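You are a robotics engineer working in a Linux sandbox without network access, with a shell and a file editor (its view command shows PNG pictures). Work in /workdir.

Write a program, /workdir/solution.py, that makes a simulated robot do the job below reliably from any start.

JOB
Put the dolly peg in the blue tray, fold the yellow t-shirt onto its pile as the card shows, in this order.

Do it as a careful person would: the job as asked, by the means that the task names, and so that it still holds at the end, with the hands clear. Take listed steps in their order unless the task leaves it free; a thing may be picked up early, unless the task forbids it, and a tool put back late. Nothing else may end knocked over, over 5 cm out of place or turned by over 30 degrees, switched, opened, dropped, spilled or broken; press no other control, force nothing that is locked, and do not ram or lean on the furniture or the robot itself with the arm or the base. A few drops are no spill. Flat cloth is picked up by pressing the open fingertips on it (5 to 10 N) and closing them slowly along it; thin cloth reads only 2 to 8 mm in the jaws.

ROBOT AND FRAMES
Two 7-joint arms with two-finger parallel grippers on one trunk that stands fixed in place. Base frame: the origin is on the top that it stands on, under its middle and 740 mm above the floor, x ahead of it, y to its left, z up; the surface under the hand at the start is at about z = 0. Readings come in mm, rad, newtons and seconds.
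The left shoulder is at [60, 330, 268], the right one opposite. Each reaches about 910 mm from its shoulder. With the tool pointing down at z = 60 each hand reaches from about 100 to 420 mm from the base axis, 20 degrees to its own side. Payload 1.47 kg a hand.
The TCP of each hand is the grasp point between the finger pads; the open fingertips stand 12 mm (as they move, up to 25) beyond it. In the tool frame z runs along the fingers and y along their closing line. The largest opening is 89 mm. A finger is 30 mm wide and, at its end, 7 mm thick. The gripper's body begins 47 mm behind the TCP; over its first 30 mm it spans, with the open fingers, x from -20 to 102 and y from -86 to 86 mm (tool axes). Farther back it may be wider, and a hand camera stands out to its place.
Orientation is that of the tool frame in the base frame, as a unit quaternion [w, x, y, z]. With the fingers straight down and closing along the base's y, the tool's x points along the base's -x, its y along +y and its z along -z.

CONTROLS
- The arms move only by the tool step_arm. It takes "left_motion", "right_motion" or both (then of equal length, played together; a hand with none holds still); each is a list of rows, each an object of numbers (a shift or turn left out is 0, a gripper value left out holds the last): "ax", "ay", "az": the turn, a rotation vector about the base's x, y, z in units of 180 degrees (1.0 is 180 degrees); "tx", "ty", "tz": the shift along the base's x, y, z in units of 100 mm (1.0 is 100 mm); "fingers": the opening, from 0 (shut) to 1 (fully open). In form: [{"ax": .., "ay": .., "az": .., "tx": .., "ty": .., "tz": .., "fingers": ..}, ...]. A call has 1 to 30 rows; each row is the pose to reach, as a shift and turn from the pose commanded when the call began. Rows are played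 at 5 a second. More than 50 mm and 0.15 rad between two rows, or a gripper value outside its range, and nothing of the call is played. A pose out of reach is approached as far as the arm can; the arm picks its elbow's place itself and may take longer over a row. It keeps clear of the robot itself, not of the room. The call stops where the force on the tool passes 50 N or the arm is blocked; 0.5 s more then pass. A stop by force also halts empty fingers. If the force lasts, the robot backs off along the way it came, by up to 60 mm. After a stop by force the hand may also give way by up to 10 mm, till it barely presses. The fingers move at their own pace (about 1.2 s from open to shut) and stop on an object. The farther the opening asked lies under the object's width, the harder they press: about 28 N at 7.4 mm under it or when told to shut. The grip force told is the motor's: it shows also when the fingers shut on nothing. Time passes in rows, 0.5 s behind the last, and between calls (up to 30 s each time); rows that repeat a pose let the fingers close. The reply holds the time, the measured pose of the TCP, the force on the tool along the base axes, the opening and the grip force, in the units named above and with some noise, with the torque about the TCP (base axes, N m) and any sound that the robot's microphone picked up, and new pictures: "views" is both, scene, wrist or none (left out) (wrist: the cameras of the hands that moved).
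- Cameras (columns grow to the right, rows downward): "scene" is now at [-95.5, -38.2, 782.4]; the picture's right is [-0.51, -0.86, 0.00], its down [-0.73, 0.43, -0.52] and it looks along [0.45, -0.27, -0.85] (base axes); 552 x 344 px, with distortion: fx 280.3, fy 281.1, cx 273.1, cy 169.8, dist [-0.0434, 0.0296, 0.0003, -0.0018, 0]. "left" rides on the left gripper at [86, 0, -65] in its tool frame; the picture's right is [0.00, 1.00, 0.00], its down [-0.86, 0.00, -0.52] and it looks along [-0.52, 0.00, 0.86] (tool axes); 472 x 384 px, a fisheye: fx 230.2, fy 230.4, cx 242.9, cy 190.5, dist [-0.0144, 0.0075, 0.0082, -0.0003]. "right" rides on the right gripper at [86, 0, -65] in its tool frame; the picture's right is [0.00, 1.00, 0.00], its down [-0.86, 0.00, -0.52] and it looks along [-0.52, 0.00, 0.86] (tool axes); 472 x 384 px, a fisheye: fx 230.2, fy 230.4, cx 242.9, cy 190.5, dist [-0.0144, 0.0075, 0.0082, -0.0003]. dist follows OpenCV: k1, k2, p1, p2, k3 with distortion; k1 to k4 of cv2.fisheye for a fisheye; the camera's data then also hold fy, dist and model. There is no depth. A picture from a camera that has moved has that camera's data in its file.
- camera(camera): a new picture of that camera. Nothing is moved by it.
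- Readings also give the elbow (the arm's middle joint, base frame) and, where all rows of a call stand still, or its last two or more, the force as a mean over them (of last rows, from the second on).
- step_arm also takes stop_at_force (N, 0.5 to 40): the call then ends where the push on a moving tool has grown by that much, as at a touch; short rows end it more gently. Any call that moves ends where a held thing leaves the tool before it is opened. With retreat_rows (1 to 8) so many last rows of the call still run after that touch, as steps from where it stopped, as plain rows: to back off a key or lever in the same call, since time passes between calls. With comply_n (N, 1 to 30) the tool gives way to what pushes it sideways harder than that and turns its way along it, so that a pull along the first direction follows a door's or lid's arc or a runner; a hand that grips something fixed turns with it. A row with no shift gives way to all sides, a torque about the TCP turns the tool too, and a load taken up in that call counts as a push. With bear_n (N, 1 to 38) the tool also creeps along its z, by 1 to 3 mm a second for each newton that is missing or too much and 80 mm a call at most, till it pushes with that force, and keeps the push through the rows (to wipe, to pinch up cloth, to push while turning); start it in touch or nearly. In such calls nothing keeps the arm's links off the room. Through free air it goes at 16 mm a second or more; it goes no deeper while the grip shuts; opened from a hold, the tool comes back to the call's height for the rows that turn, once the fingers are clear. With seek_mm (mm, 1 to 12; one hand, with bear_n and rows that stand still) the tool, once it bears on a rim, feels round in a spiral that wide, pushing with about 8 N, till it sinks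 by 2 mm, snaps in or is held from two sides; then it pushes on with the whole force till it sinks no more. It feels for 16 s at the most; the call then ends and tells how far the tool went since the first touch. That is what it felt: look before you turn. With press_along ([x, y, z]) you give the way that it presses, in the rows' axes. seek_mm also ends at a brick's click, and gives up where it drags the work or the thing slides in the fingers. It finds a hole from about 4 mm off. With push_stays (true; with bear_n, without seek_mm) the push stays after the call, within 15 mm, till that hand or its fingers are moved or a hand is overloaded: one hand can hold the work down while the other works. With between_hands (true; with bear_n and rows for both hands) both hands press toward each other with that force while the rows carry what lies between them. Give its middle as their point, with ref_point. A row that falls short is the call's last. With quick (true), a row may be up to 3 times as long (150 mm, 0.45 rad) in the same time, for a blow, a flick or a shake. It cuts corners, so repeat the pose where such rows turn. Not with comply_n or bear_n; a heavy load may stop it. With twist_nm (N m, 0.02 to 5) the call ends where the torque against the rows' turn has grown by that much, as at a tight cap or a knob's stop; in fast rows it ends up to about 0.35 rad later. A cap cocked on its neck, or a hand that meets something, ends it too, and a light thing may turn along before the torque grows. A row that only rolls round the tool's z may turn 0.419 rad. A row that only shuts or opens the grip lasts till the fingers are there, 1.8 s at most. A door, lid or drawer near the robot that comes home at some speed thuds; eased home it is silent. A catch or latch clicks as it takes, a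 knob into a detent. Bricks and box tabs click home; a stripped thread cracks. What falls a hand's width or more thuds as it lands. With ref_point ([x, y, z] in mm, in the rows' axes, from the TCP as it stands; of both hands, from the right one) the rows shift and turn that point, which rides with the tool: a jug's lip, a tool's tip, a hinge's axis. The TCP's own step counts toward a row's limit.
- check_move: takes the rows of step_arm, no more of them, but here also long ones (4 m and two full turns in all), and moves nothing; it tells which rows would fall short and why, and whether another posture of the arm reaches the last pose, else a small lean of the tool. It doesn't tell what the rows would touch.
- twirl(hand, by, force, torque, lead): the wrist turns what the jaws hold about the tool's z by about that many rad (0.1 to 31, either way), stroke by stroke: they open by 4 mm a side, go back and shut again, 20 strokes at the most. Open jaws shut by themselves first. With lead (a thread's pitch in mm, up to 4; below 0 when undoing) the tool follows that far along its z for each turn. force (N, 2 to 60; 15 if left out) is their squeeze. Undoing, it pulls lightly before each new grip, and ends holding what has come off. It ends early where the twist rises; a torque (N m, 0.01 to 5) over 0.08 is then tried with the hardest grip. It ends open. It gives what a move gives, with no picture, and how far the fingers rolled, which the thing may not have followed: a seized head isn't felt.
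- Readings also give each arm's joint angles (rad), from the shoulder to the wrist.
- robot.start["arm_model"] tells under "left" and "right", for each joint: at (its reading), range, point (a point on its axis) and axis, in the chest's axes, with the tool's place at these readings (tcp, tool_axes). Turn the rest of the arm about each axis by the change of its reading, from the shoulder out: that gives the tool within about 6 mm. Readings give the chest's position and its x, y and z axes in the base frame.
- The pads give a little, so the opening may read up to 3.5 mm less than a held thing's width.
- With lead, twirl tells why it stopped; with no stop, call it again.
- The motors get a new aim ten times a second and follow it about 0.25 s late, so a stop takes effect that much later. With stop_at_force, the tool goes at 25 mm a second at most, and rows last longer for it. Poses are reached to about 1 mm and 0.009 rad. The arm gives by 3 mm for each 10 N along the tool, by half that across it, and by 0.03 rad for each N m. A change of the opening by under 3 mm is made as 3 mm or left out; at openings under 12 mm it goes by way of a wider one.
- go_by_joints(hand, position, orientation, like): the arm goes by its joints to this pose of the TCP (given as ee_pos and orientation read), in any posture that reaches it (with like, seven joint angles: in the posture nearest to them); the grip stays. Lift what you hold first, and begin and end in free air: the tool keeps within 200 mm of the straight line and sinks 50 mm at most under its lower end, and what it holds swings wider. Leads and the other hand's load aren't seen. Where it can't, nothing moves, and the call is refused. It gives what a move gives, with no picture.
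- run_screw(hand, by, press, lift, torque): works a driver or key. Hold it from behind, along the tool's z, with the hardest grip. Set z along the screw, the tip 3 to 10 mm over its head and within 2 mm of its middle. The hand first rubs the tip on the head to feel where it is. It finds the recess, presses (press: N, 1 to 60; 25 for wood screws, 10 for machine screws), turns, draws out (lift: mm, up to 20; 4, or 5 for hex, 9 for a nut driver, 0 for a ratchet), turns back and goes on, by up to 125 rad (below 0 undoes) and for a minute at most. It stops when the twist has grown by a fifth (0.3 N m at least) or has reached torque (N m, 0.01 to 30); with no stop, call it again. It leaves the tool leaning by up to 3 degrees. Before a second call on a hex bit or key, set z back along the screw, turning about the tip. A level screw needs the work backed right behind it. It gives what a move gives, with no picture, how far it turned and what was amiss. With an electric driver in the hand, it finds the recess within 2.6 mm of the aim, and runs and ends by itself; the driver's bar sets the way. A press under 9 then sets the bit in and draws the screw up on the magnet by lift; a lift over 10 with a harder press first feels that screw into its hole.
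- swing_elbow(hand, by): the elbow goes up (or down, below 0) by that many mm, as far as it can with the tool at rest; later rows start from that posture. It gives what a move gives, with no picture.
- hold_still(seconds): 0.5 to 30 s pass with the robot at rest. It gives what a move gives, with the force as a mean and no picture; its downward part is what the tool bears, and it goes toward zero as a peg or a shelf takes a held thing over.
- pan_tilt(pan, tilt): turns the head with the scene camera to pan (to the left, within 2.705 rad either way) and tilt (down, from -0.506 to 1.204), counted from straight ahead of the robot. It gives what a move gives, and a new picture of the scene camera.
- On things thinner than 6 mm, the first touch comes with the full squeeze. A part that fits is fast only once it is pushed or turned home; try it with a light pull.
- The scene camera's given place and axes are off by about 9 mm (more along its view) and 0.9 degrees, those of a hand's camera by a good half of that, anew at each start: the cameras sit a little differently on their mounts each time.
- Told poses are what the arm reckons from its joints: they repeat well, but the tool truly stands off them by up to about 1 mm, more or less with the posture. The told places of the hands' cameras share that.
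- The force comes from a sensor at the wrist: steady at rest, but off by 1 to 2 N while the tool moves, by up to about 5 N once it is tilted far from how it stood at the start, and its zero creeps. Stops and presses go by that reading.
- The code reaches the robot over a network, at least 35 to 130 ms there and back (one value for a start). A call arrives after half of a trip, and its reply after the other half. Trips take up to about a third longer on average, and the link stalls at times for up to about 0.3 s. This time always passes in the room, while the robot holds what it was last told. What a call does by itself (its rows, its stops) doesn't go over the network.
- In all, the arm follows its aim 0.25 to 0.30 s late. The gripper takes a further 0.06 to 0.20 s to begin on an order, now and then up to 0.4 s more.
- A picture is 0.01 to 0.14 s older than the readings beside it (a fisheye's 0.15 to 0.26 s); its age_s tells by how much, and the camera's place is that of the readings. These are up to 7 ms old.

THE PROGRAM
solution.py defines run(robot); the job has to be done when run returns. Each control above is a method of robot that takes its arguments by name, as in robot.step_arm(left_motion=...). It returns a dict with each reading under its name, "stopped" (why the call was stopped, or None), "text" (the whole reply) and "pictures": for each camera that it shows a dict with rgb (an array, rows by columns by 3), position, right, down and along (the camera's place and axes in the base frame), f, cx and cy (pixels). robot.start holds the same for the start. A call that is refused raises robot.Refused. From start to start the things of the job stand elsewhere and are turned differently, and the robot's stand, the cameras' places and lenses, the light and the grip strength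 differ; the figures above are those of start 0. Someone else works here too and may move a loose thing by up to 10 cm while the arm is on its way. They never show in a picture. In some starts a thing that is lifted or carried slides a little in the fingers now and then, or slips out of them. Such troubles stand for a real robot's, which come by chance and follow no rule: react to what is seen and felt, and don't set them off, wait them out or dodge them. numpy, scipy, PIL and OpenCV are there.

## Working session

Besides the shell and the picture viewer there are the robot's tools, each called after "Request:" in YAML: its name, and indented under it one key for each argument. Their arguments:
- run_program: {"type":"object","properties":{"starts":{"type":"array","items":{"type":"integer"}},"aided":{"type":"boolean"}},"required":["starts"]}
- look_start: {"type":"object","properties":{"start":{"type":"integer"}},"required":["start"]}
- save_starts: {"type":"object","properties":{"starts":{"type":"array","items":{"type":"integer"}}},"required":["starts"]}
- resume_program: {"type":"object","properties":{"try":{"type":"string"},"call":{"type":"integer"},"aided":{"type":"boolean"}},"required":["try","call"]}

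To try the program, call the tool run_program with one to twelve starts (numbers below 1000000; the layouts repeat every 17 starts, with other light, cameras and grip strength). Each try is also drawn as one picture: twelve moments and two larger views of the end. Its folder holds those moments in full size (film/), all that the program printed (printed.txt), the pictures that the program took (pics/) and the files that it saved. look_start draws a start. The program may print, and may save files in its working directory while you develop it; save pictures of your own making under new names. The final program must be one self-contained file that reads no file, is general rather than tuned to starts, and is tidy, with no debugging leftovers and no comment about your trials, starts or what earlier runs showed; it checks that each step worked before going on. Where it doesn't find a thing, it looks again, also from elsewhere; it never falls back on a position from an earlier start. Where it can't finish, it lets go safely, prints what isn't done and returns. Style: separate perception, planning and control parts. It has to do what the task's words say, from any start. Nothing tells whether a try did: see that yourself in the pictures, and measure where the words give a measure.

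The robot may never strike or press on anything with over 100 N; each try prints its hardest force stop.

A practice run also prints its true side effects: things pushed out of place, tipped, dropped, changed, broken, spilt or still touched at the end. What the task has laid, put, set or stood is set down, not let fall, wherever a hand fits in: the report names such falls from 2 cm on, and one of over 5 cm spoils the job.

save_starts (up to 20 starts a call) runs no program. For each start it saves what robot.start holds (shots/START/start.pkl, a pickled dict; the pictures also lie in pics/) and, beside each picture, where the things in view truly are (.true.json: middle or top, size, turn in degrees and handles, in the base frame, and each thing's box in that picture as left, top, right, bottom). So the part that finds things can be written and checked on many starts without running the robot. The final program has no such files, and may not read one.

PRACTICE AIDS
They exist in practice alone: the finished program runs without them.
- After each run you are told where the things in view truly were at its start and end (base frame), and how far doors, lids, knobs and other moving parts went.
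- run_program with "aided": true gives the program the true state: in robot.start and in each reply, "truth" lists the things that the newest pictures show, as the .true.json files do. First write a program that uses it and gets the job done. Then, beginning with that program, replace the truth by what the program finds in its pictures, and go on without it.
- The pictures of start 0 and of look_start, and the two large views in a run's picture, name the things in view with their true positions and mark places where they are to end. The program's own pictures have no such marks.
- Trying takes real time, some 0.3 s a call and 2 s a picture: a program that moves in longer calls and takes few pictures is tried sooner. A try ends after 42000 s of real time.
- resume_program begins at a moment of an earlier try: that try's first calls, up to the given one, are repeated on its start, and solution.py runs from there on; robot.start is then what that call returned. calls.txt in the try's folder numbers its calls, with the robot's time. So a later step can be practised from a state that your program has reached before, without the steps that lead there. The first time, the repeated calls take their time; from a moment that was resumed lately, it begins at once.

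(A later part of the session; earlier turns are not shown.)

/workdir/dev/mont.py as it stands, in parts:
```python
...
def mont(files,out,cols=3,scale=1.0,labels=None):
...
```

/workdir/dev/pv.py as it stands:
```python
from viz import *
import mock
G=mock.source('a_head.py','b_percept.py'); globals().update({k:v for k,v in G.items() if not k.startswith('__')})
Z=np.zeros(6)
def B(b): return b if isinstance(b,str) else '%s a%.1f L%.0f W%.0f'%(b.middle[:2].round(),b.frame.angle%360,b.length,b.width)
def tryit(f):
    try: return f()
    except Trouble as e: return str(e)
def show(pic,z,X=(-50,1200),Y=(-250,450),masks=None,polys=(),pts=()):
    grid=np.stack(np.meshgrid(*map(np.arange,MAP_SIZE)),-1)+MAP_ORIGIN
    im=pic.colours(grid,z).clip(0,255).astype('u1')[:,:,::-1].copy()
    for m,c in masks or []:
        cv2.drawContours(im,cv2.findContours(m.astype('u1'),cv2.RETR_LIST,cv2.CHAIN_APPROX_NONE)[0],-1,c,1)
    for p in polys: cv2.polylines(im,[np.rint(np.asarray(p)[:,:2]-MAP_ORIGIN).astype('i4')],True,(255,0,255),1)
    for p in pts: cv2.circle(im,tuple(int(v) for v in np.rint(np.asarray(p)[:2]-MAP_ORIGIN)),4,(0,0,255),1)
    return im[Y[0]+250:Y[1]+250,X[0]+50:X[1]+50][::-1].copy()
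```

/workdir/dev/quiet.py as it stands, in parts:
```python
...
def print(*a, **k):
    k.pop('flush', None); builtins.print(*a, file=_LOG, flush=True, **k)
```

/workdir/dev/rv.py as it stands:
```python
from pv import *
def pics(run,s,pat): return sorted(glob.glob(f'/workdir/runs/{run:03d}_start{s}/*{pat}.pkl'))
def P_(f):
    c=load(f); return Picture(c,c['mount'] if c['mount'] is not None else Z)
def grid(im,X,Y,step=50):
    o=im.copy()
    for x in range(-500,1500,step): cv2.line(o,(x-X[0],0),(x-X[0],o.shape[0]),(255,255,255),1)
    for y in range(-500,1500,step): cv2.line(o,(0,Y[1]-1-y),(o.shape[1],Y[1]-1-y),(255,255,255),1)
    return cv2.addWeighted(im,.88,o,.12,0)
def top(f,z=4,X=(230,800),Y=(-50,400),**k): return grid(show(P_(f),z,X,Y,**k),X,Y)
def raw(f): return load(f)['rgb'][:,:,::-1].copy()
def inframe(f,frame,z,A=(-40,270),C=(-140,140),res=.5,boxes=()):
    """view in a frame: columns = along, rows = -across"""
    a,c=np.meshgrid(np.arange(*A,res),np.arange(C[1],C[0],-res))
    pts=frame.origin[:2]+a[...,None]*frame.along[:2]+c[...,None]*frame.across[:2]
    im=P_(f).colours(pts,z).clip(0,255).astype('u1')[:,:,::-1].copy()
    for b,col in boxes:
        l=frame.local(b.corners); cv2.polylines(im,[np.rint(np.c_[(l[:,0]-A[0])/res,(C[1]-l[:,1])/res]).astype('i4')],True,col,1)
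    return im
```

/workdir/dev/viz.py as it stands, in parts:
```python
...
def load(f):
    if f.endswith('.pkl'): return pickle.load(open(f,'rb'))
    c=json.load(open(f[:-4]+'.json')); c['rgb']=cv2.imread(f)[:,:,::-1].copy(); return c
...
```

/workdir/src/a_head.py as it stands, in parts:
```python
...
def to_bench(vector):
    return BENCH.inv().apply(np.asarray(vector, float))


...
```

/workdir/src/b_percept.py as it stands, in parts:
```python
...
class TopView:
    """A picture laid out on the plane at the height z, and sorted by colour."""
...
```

View /workdir/dev/m1.png

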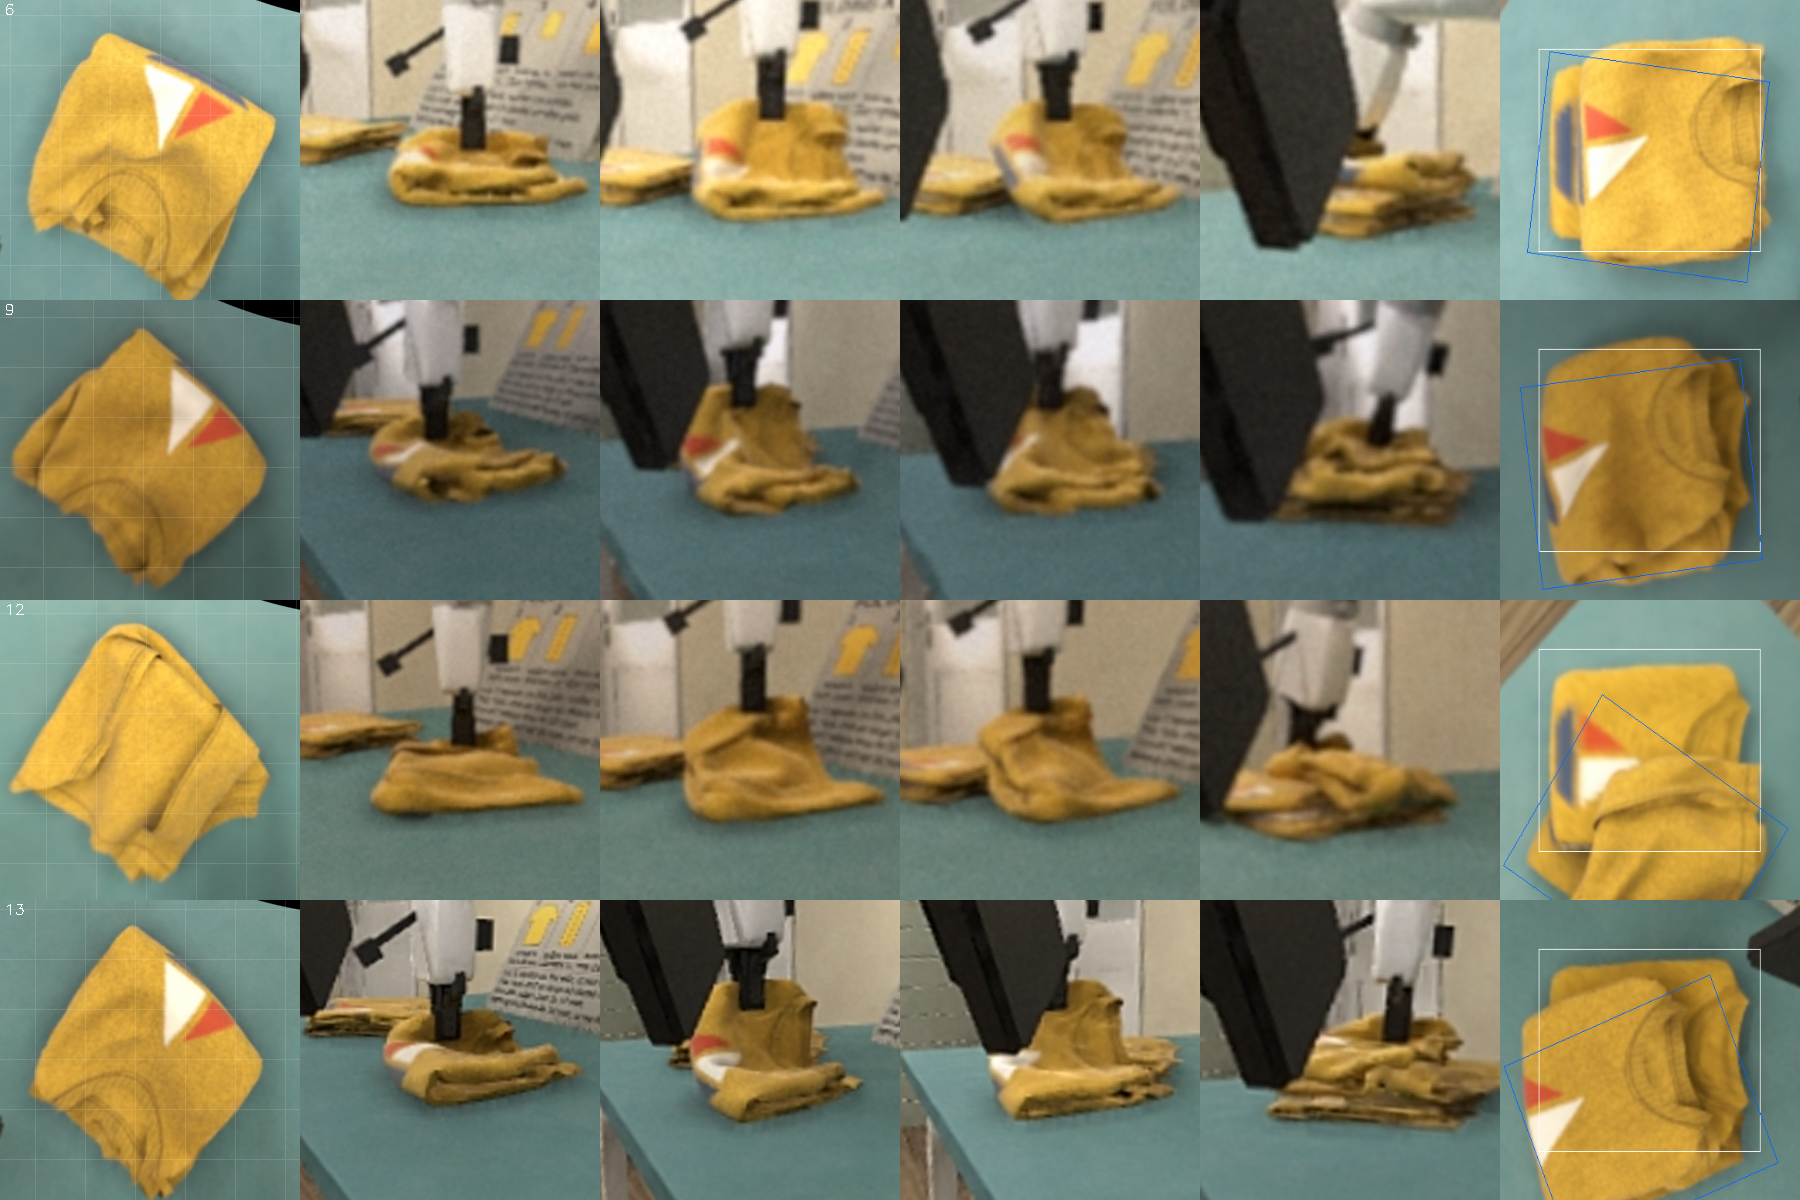

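```bash
cd /workdir/dev; tail -22 ../runs/019_start1/log.txt | cut -c1-260; echo; grep -n "stow_peg" -A400 ../runs/019_start13/log.txt | grep -v "FAILED\|pic " | head -50 | cut -c1-220; python3 - <<'E'
from rv import *
import pickle,json
for s in range(17):
    fs=glob.glob(f'/workdir/shots/{s}/**/*.true.json',recursive=True)
    seen={}
    for f in fs:
        d=json.load(open(f)); 
        for t in (d if isinstance(d,list) else d.get('things',[])):
            seen[t['name']]=t
    o=[]
    for n,t in seen.items():
        c=to_bench(t.get('centre',[0,0,0]))
        if 'folded' in n or 'tray' in n or 'card' in n: o.append('%s %s %.0f'%(n[:14],c.round(),(t.get('yaw',0)+135)%360))
    print(s,o)
E
```

```text
  bear #75 t=122.3 real=2350 l [366 289   4] F[-1 -1  7] w15.6 q7=-0.26 eY286 | r [693 320   3] F[-3 -1  9] w16.4 q7=1.13 eY12
       torque l [-16.  -6.  -2.] tilt 0.4 z 4.2 r [-10.  -7.  -0.] tilt -0.1 z 3.0
  bear #76 t=123.3 real=2375 l [366 289   4] F[-2  0  9] w12.0 q7=-0.26 eY286 | r [693 320   3] F[-2 -2  8] w11.6 q7=1.13 eY13
       torque l [-16. -10.  -1.] tilt 0.2 z 4.1 r [-6. -5.  0.] tilt 0.1 z 3.0
  bear #77 t=128.9 real=2641 l [366 289   4] F[-1  0  8] w3.2 q7=-0.26 eY286 | r [693 321   2] F[-2 -1  8] w2.4 q7=1.12 eY12
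       torque l [-15.  -6.  -2.] tilt 0.1 z 3.7 r [ 2. -6. -1.] tilt -0.2 z 2.3
  step #78 t=129.9 real=2712 l [362 293  20] F[0 0 0] w2.8 q7=-0.26 eY288 | r [690 318  18] F[0 0 0] w2.0 q7=1.12 eY9
    HELD fold_side {'left': 2.8, 'right': 2.0}
  step #79 t=133.9 real=3141 l [341 200  20] F[1 0 0] w2.8 q7=0.37 eY216 | r [627  56  25] F[0 0 0] w2.0 q7=0.44 eY-139
  step #80 t=137.1 real=3383 l [335 177  99] F[0 0 0] w16.0 q7=0.34 eY222 | r [621  34 104] F[ 0 -1  0] w16.0 q7=0.56 eY-187
  jump #81 t=139.1 real=3389 l [200 480 251] F[0 0 0] w16.0 q7=-0.48 eY283 | r [621  34 104] F[-1 -1  0] w16.0 q7=0.57 eY-187
== fold_hem Box(F(321,166 a-13.9) mid [538. 112.] L447 W184 top6)
  jump #82 t=141.0 real=3395 l [200 480 250] F[0 0 0] w16.0 q7=-0.48 eY283 | r [546 144 250] F[-1  0  0] w16.0 q7=-0.44 eY-185
  step #83 t=143.0 real=3399 l [200 480 250] F[0 0 0] w16.0 q7=-0.48 eY283 | r [546 144 249] F[-1  0  0] w88.8 q7=-0.45 eY-185
    pic 16_fold_hem #85
      truth [[331, 150, 18], [330, 200, 15], [633, 46, 19], [676, 154, 11], [743, 74, 2]] top 24.0
    find_folded -> Box(F(323,165 a-12.1) mid [539. 118.] L441 W180 top6)
  jump #86 t=148.8 real=3416 l [200 480 250] F[0 0 0] w16.0 q7=-0.48 eY283 | r [320  91 115] F[ 0 -1  0] w88.8 q7=2.84 eY-222
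  jump #87 t=151.5 real=3424 l [351 233 115] F[0 0 1] w16.0 q7=1.19 eY285 | r [321  90 115] F[ 0 -1  0] w88.8 q7=2.84 eY-222
  step #88 t=152.9 real=3447 l [349 233  24] F[1 0 3] w38.0 q7=1.11 eY283 | r [319  90  21] F[ 0 -1  0] w37.6 q7=2.84 eY-186
     > stops so far: 1, the hardest at 50 N
     > stopped in row 3 (left hand): the force on the tool passed its limit at 50 N (the readings are from after the stop); the commanded pose is now the measured one

15:== stow_peg
16-  jump #17 t=25.8 real=61 l [200 480 250] F[0 0 0] w88.9 q7=-0.48 eY285 | r [477 163 320] F[0 0 0] w88.9 q7=-0.52 eY-206
18-    find_tray -> Box(F(127,110 a71.6) mid [152. 183.] L155 W111 top30)
19-  jump #20 t=28.9 real=69 l [200 480 250] F[0 0 0] w88.9 q7=-0.48 eY285 | r [475 164 320] F[0 0 0] w88.9 q7=-0.52 eY-206
21-    find_peg -> Box(F(654,140 a81.0) mid [662. 190.] L100 W24 top16)
22-  jump #23 t=32.5 real=79 l [200 480 250] F[0 0 0] w88.9 q7=-0.48 eY285 | r [662 190 123] F[0 0 0] w88.9 q7=-0.63 eY-91
24-    find_peg -> Box(F(654,140 a79.6) mid [663. 189.] L100 W17 top16)
25-  step #26 t=37.0 real=95 l [200 480 250] F[0 0 0] w88.9 q7=-0.48 eY285 | r [662 189   3] F[0 0 0] w48.8 q7=-0.61 eY-56
26-  step #27 t=38.4 real=101 l [200 480 250] F[0 0 0] w88.9 q7=-0.48 eY285 | r [663 190   3] F[0 0 0] w15.6 q7=-0.61 eY-55
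27-  step #28 t=39.5 real=109 l [200 480 250] F[0 0 0] w88.9 q7=-0.48 eY285 | r [662 189  45] F[0 0 0] w15.6 q7=-0.61 eY-71
28-  step #29 t=41.2 real=158 l [200 480 250] F[0 0 0] w88.9 q7=-0.48 eY285 | r [466 187  47] F[0 0 0] w0.0 q7=-0.21 eY-117
29-     > stopped in row 6 (right hand): the held thing left the tool; the commanded pose is now the measured one
30-  step #30 t=44.2 real=168 l [200 480 250] F[0 0 0] w88.9 q7=-0.48 eY285 | r [152 183  50] F[0 0 0] w0.0 q7=0.66 eY-132
31-  step #31 t=45.4 real=173 l [200 480 250] F[0 0 0] w88.9 q7=-0.48 eY285 | r [145 164 109] F[0 0 0] w0.0 q7=0.58 eY-197
32-  jump #32 t=47.6 real=181 l [200 480 250] F[0 0 0] w88.9 q7=-0.48 eY285 | r [152 187 170] F[0 0 0] w0.0 q7=0.30 eY-198
33-  step #33 t=49.6 real=188 l [200 480 250] F[0 0 0] w88.9 q7=-0.48 eY285 | r [152 188 170] F[0 0 0] w88.9 q7=0.30 eY-198
35-    find_tray -> Box(F(128,109 a72.3) mid [151. 182.] L154 W102 top30)
37-  jump #36 t=52.9 real=201 l [200 480 250] F[0 0 0] w88.9 q7=-0.48 eY285 | r [475 163 320] F[0 0 0] w88.9 q7=-0.52 eY-209
39-    find_tray -> Box(F(127,109 a71.8) mid [151. 183.] L155 W111 top30)
40-  jump #39 t=55.2 real=210 l [200 480 250] F[0 0 0] w88.9 q7=-0.48 eY285 | r [475 164 320] F[0 0 0] w88.9 q7=-0.52 eY-208
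43-  jump #42 t=58.9 real=224 l [200 480 250] F[0 0 0] w88.9 q7=-0.48 eY285 | r [674 151 281] F[0 0 0] w88.9 q7=-0.87 eY-127
46-  jump #45 t=62.8 real=238 l [200 480 250] F[0 0 0] w88.9 q7=-0.48 eY285 | r [276 151 281] F[0 0 0] w88.9 q7=-0.00 eY-267
49-  jump #48 t=66.3 real=254 l [200 480 250] F[0 0 0] w88.9 q7=-0.48 eY285 | r [474 165 320] F[0 0 0] w88.9 q7=-0.51 eY-207
51-    find_tray -> Box(F(127,110 a71.6) mid [152. 183.] L154 W111 top30)
52-  jump #51 t=68.5 real=262 l [200 480 250] F[0 0 0] w88.9 q7=-0.48 eY285 | r [475 165 320] F[0 0 0] w88.9 q7=-0.51 eY-207
55-  jump #54 t=71.3 real=275 l [200 480 250] F[0 0 0] w88.9 q7=-0.48 eY285 | r [675 149 280] F[0 0 0] w88.9 q7=-0.87 eY-127
58-  jump #57 t=75.3 real=291 l [200 480 250] F[0 0 0] w88.9 q7=-0.48 eY285 | r [276 150 281] F[0 0 0] w88.9 q7=-0.01 eY-267
61-  jump #60 t=78.1 real=303 l [200 480 250] F[0 0 0] w88.9 q7=-0.48 eY285 | r [476 163 320] F[0 0 0] w88.9 q7=-0.52 eY-206
63-    find_tray -> Box(F(127,109 a71.9) mid [151. 183.] L155 W111 top30)
64-  jump #63 t=80.3 real=313 l [199 480 250] F[0 0 0] w88.9 q7=-0.48 eY285 | r [476 164 320] F[0 0 0] w88.9 q7=-0.51 eY-208
67-  jump #66 t=83.1 real=325 l [200 480 250] F[0 0 0] w88.9 q7=-0.48 eY285 | r [676 150 280] F[0 0 0] w88.9 q7=-0.87 eY-127
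70-  jump #69 t=86.4 real=338 l [199 480 250] F[0 0 0] w88.9 q7=-0.48 eY285 | r [275 150 281] F[0 0 0] w88.9 q7=-0.00 eY-269
73-  jump #72 t=90.0 real=352 l [200 480 250] F[0 0 0] w88.9 q7=-0.48 eY285 | r [474 164 320] F[0 0 0] w88.9 q7=-0.51 eY-206
75-    find_tray -> Box(F(127,109 a71.7) mid [151. 183.] L155 W111 top30)
76-  jump #75 t=92.9 real=364 l [200 480 250] F[0 0 0] w88.9 q7=-0.48 eY285 | r [475 163 319] F[0 0 0] w88.9 q7=-0.51 eY-208
79-  jump #78 t=96.4 real=379 l [200 480 250] F[0 0 0] w88.9 q7=-0.48 eY285 | r [673 151 280] F[0 0 0] w88.9 q7=-0.86 eY-127
82-  jump #81 t=100.4 real=393 l [200 480 250] F[0 0 0] w88.9 q7=-0.48 eY285 | r [276 151 281] F[0 0 0] w88.9 q7=-0.01 eY-267
0 ['dolly tray [0. 0. 0.] 244', 'folding card [ 754. -241.  133.] 263', 'blue tray [133. 158.  15.] 244', 'folded yellow  [902. 135.  10.] 241']
1 ['dolly tray [0. 0. 0.] 265', 'blue tray [267. 225.  15.] 265', 'folding card [ 711. -267.  133.] 273']
2 ['dolly tray [0. 0. 0.] 265', 'folding card [ 871. -232.  133.] 264', 'blue tray [200.  98.  15.] 265', 'folded yellow  [911.  61.  10.] 262']
3 ['dolly tray [0. 0. 0.] 277', 'blue tray [190. 230.  15.] 277', 'folded yellow  [910. 129.  10.] 262', 'folding card [ 901. -225.  133.] 258']
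4 ['dolly tray [0. 0. 0.] 276', 'folding card [ 865. -207.  133.] 269', 'blue tray [170. 130.  15.] 276']
5 ['dolly tray [0. 0. 0.] 268', 'folding card [ 730. -248.  133.] 269', 'blue tray [192.  98.  15.] 268']
6 ['dolly tray [0. 0. 0.] 302', 'folding card [ 889. -227.  133.] 274', 'blue tray [169. 117.  15.] 302', 'folded yellow  [968.  97.  10.] 295']
7 ['dolly tray [0. 0. 0.] 288', 'blue tray [146. 230.  15.] 288', 'folding card [ 759. -250.  133.] 278', 'folded yellow  [904. 153.  10.] 294']
8 ['dolly tray [0. 0. 0.] 306', 'folding card [ 773. -267.  133.] 264', 'blue tray [170. 164.  15.] 306', 'folded yellow  [890.  79.  10.] 269']
9 ['dolly tray [0. 0. 0.] 296', 'folding card [ 874. -267.  133.] 266', 'folded yellow  [953. 102.  10.] 243', 'blue tray [163. 117.  15.] 296']
10 ['dolly tray [0. 0. 0.] 275', 'folding card [ 681. -264.  133.] 272', 'blue tray [209. 133.  15.] 275']
11 ['dolly tray [0. 0. 0.] 261', 'blue tray [166.  90.  15.] 261', 'folding card [ 853. -204.  133.] 268', 'folded yellow  [956.  81.  31.] 278']
12 ['dolly tray [0. 0. 0.] 248', 'folding card [ 689. -243.  133.] 269', 'blue tray [145. 162.  15.] 248', 'folded yellow  [891.  96.  31.] 282']
13 ['dolly tray [0. 0. 0.] 252', 'folding card [ 772. -249.  133.] 268', 'blue tray [150. 184.  15.] 252', 'folded yellow  [897. 114.  10.] 235']
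14 ['dolly tray [0. 0. 0.] 258', 'blue tray [195. 119.  15.] 258', 'folding card [ 894. -257.  133.] 273']
15 ['dolly tray [0. 0. 0.] 285', 'folding card [ 844. -258.  133.] 265', 'folded yellow  [941.  59.  10.] 247', 'blue tray [167. 133.  15.] 285']
16 ['dolly tray [0. 0. 0.] 263', 'folding card [ 804. -269.  133.] 270', 'blue tray [180. 103.  15.] 263']
```

```bash
cd /workdir/dev; ls ../runs/019_start13/*.pkl | xargs -n1 basename | tr '\n' ' '; python3 - <<'E'
from rv import *
fs=pics(19,13,'_stow_peg')
f=fs[5]
t=[t for t in load(f)['truth'] if 'peg' in t['name']]; print(t)
c=to_bench(t[0]['centre']).astype(int); print(c)
X=(c[0]-100,c[0]+100);Y=(c[1]-100,c[1]+100)
ims=[]
for f in fs[5:8]:
    v=TopView(P_(f),8)
    cut=lambda m:m[Y[0]+250:Y[1]+250,X[0]+50:X[1]+50][::-1]
    ims+=[show(P_(f),8,X,Y)]+[cv2.cvtColor((cut(m)*400).clip(0,255).astype('u1'),cv2.COLOR_GRAY2BGR) for m in (v.yellowness,v.warmth,v.cloth*1.)]
    print(cut(v.yellowness)[100,80:120].round(2).tolist()[::3]);print(cut(v.warmth)[100,80:120].round(2).tolist()[::3])
mont(ims,'m1.png',4,1.5)
E
```

```text
01_calibrate.pkl 02_calibrate.pkl 03_calibrate.pkl 04_calibrate.pkl 05_calibrate.pkl 06_stow_peg.pkl 07_stow_peg.pkl 08_stow_peg.pkl 09_stow_peg.pkl 10_stow_peg.pkl 11_stow_peg.pkl 12_stow_peg.pkl 13_stow_peg.pkl 14_stow_peg.pkl 15_stow_peg.pkl 16_stow_peg.pkl 17_stow_peg.pkl 18_stow_peg.pkl 19_stow_peg.pkl 20_stow_peg.pkl 21_stow_peg.pkl 22_stow_peg.pkl 23_stow_peg.pkl 24_stow_peg.pkl 25_stow_peg.pkl [{'name': 'dolly peg', 'centre': [514.0, -247.0, 12.0], 'size': [100.0, 16.0, 16.0], 'yaw': -132.0, 'tilt': 0, 'foot_top_z': [3.0, 20.0]}]
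[538 188  12]
[0.4399999976158142, 0.4399999976158142, 0.46000000834465027, 0.46000000834465027, 0.4000000059604645, 0.3100000023841858, 0.1899999976158142, 0.2199999988079071, 0.25999999046325684, 0.18000000715255737, 0.25999999046325684, 0.38999998569488525, 0.4399999976158142, 0.4300000071525574]
[0.25999999046325684, 0.25999999046325684, 0.27000001072883606, 0.2800000011920929, 0.27000001072883606, 0.2800000011920929, 0.25, 0.27000001072883606, 0.28999999165534973, 0.25, 0.25, 0.25999999046325684, 0.27000001072883606, 0.25999999046325684]
[0.44999998807907104, 0.44999998807907104, 0.41999998688697815, 0.3499999940395355, 0.2199999988079071, 0.2199999988079071, 0.25999999046325684, 0.17000000178813934, 0.20000000298023224, 0.3799999952316284, 0.4399999976158142, 0.4099999964237213, 0.46000000834465027, 0.44999998807907104]
[0.27000001072883606, 0.27000001072883606, 0.27000001072883606, 0.27000001072883606, 0.25999999046325684, 0.2800000011920929, 0.28999999165534973, 0.25, 0.25999999046325684, 0.3100000023841858, 0.30000001192092896, 0.27000001072883606, 0.27000001072883606, 0.27000001072883606]
[0.41999998688697815, 0.4300000071525574, 0.44999998807907104, 0.38999998569488525, 0.4000000059604645, 0.36000001430511475, 0.3199999928474426, 0.2800000011920929, 0.18000000715255737, 0.20000000298023224, 0.3199999928474426, 0.1899999976158142, 0.23000000417232513, 0.3400000035762787]
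[0.25999999046325684, 0.25999999046325684, 0.27000001072883606, 0.27000001072883606, 0.28999999165534973, 0.3100000023841858, 0.3100000023841858, 0.30000001192092896, 0.25999999046325684, 0.25999999046325684, 0.30000001192092896, 0.23999999463558197, 0.25, 0.25999999046325684]
```

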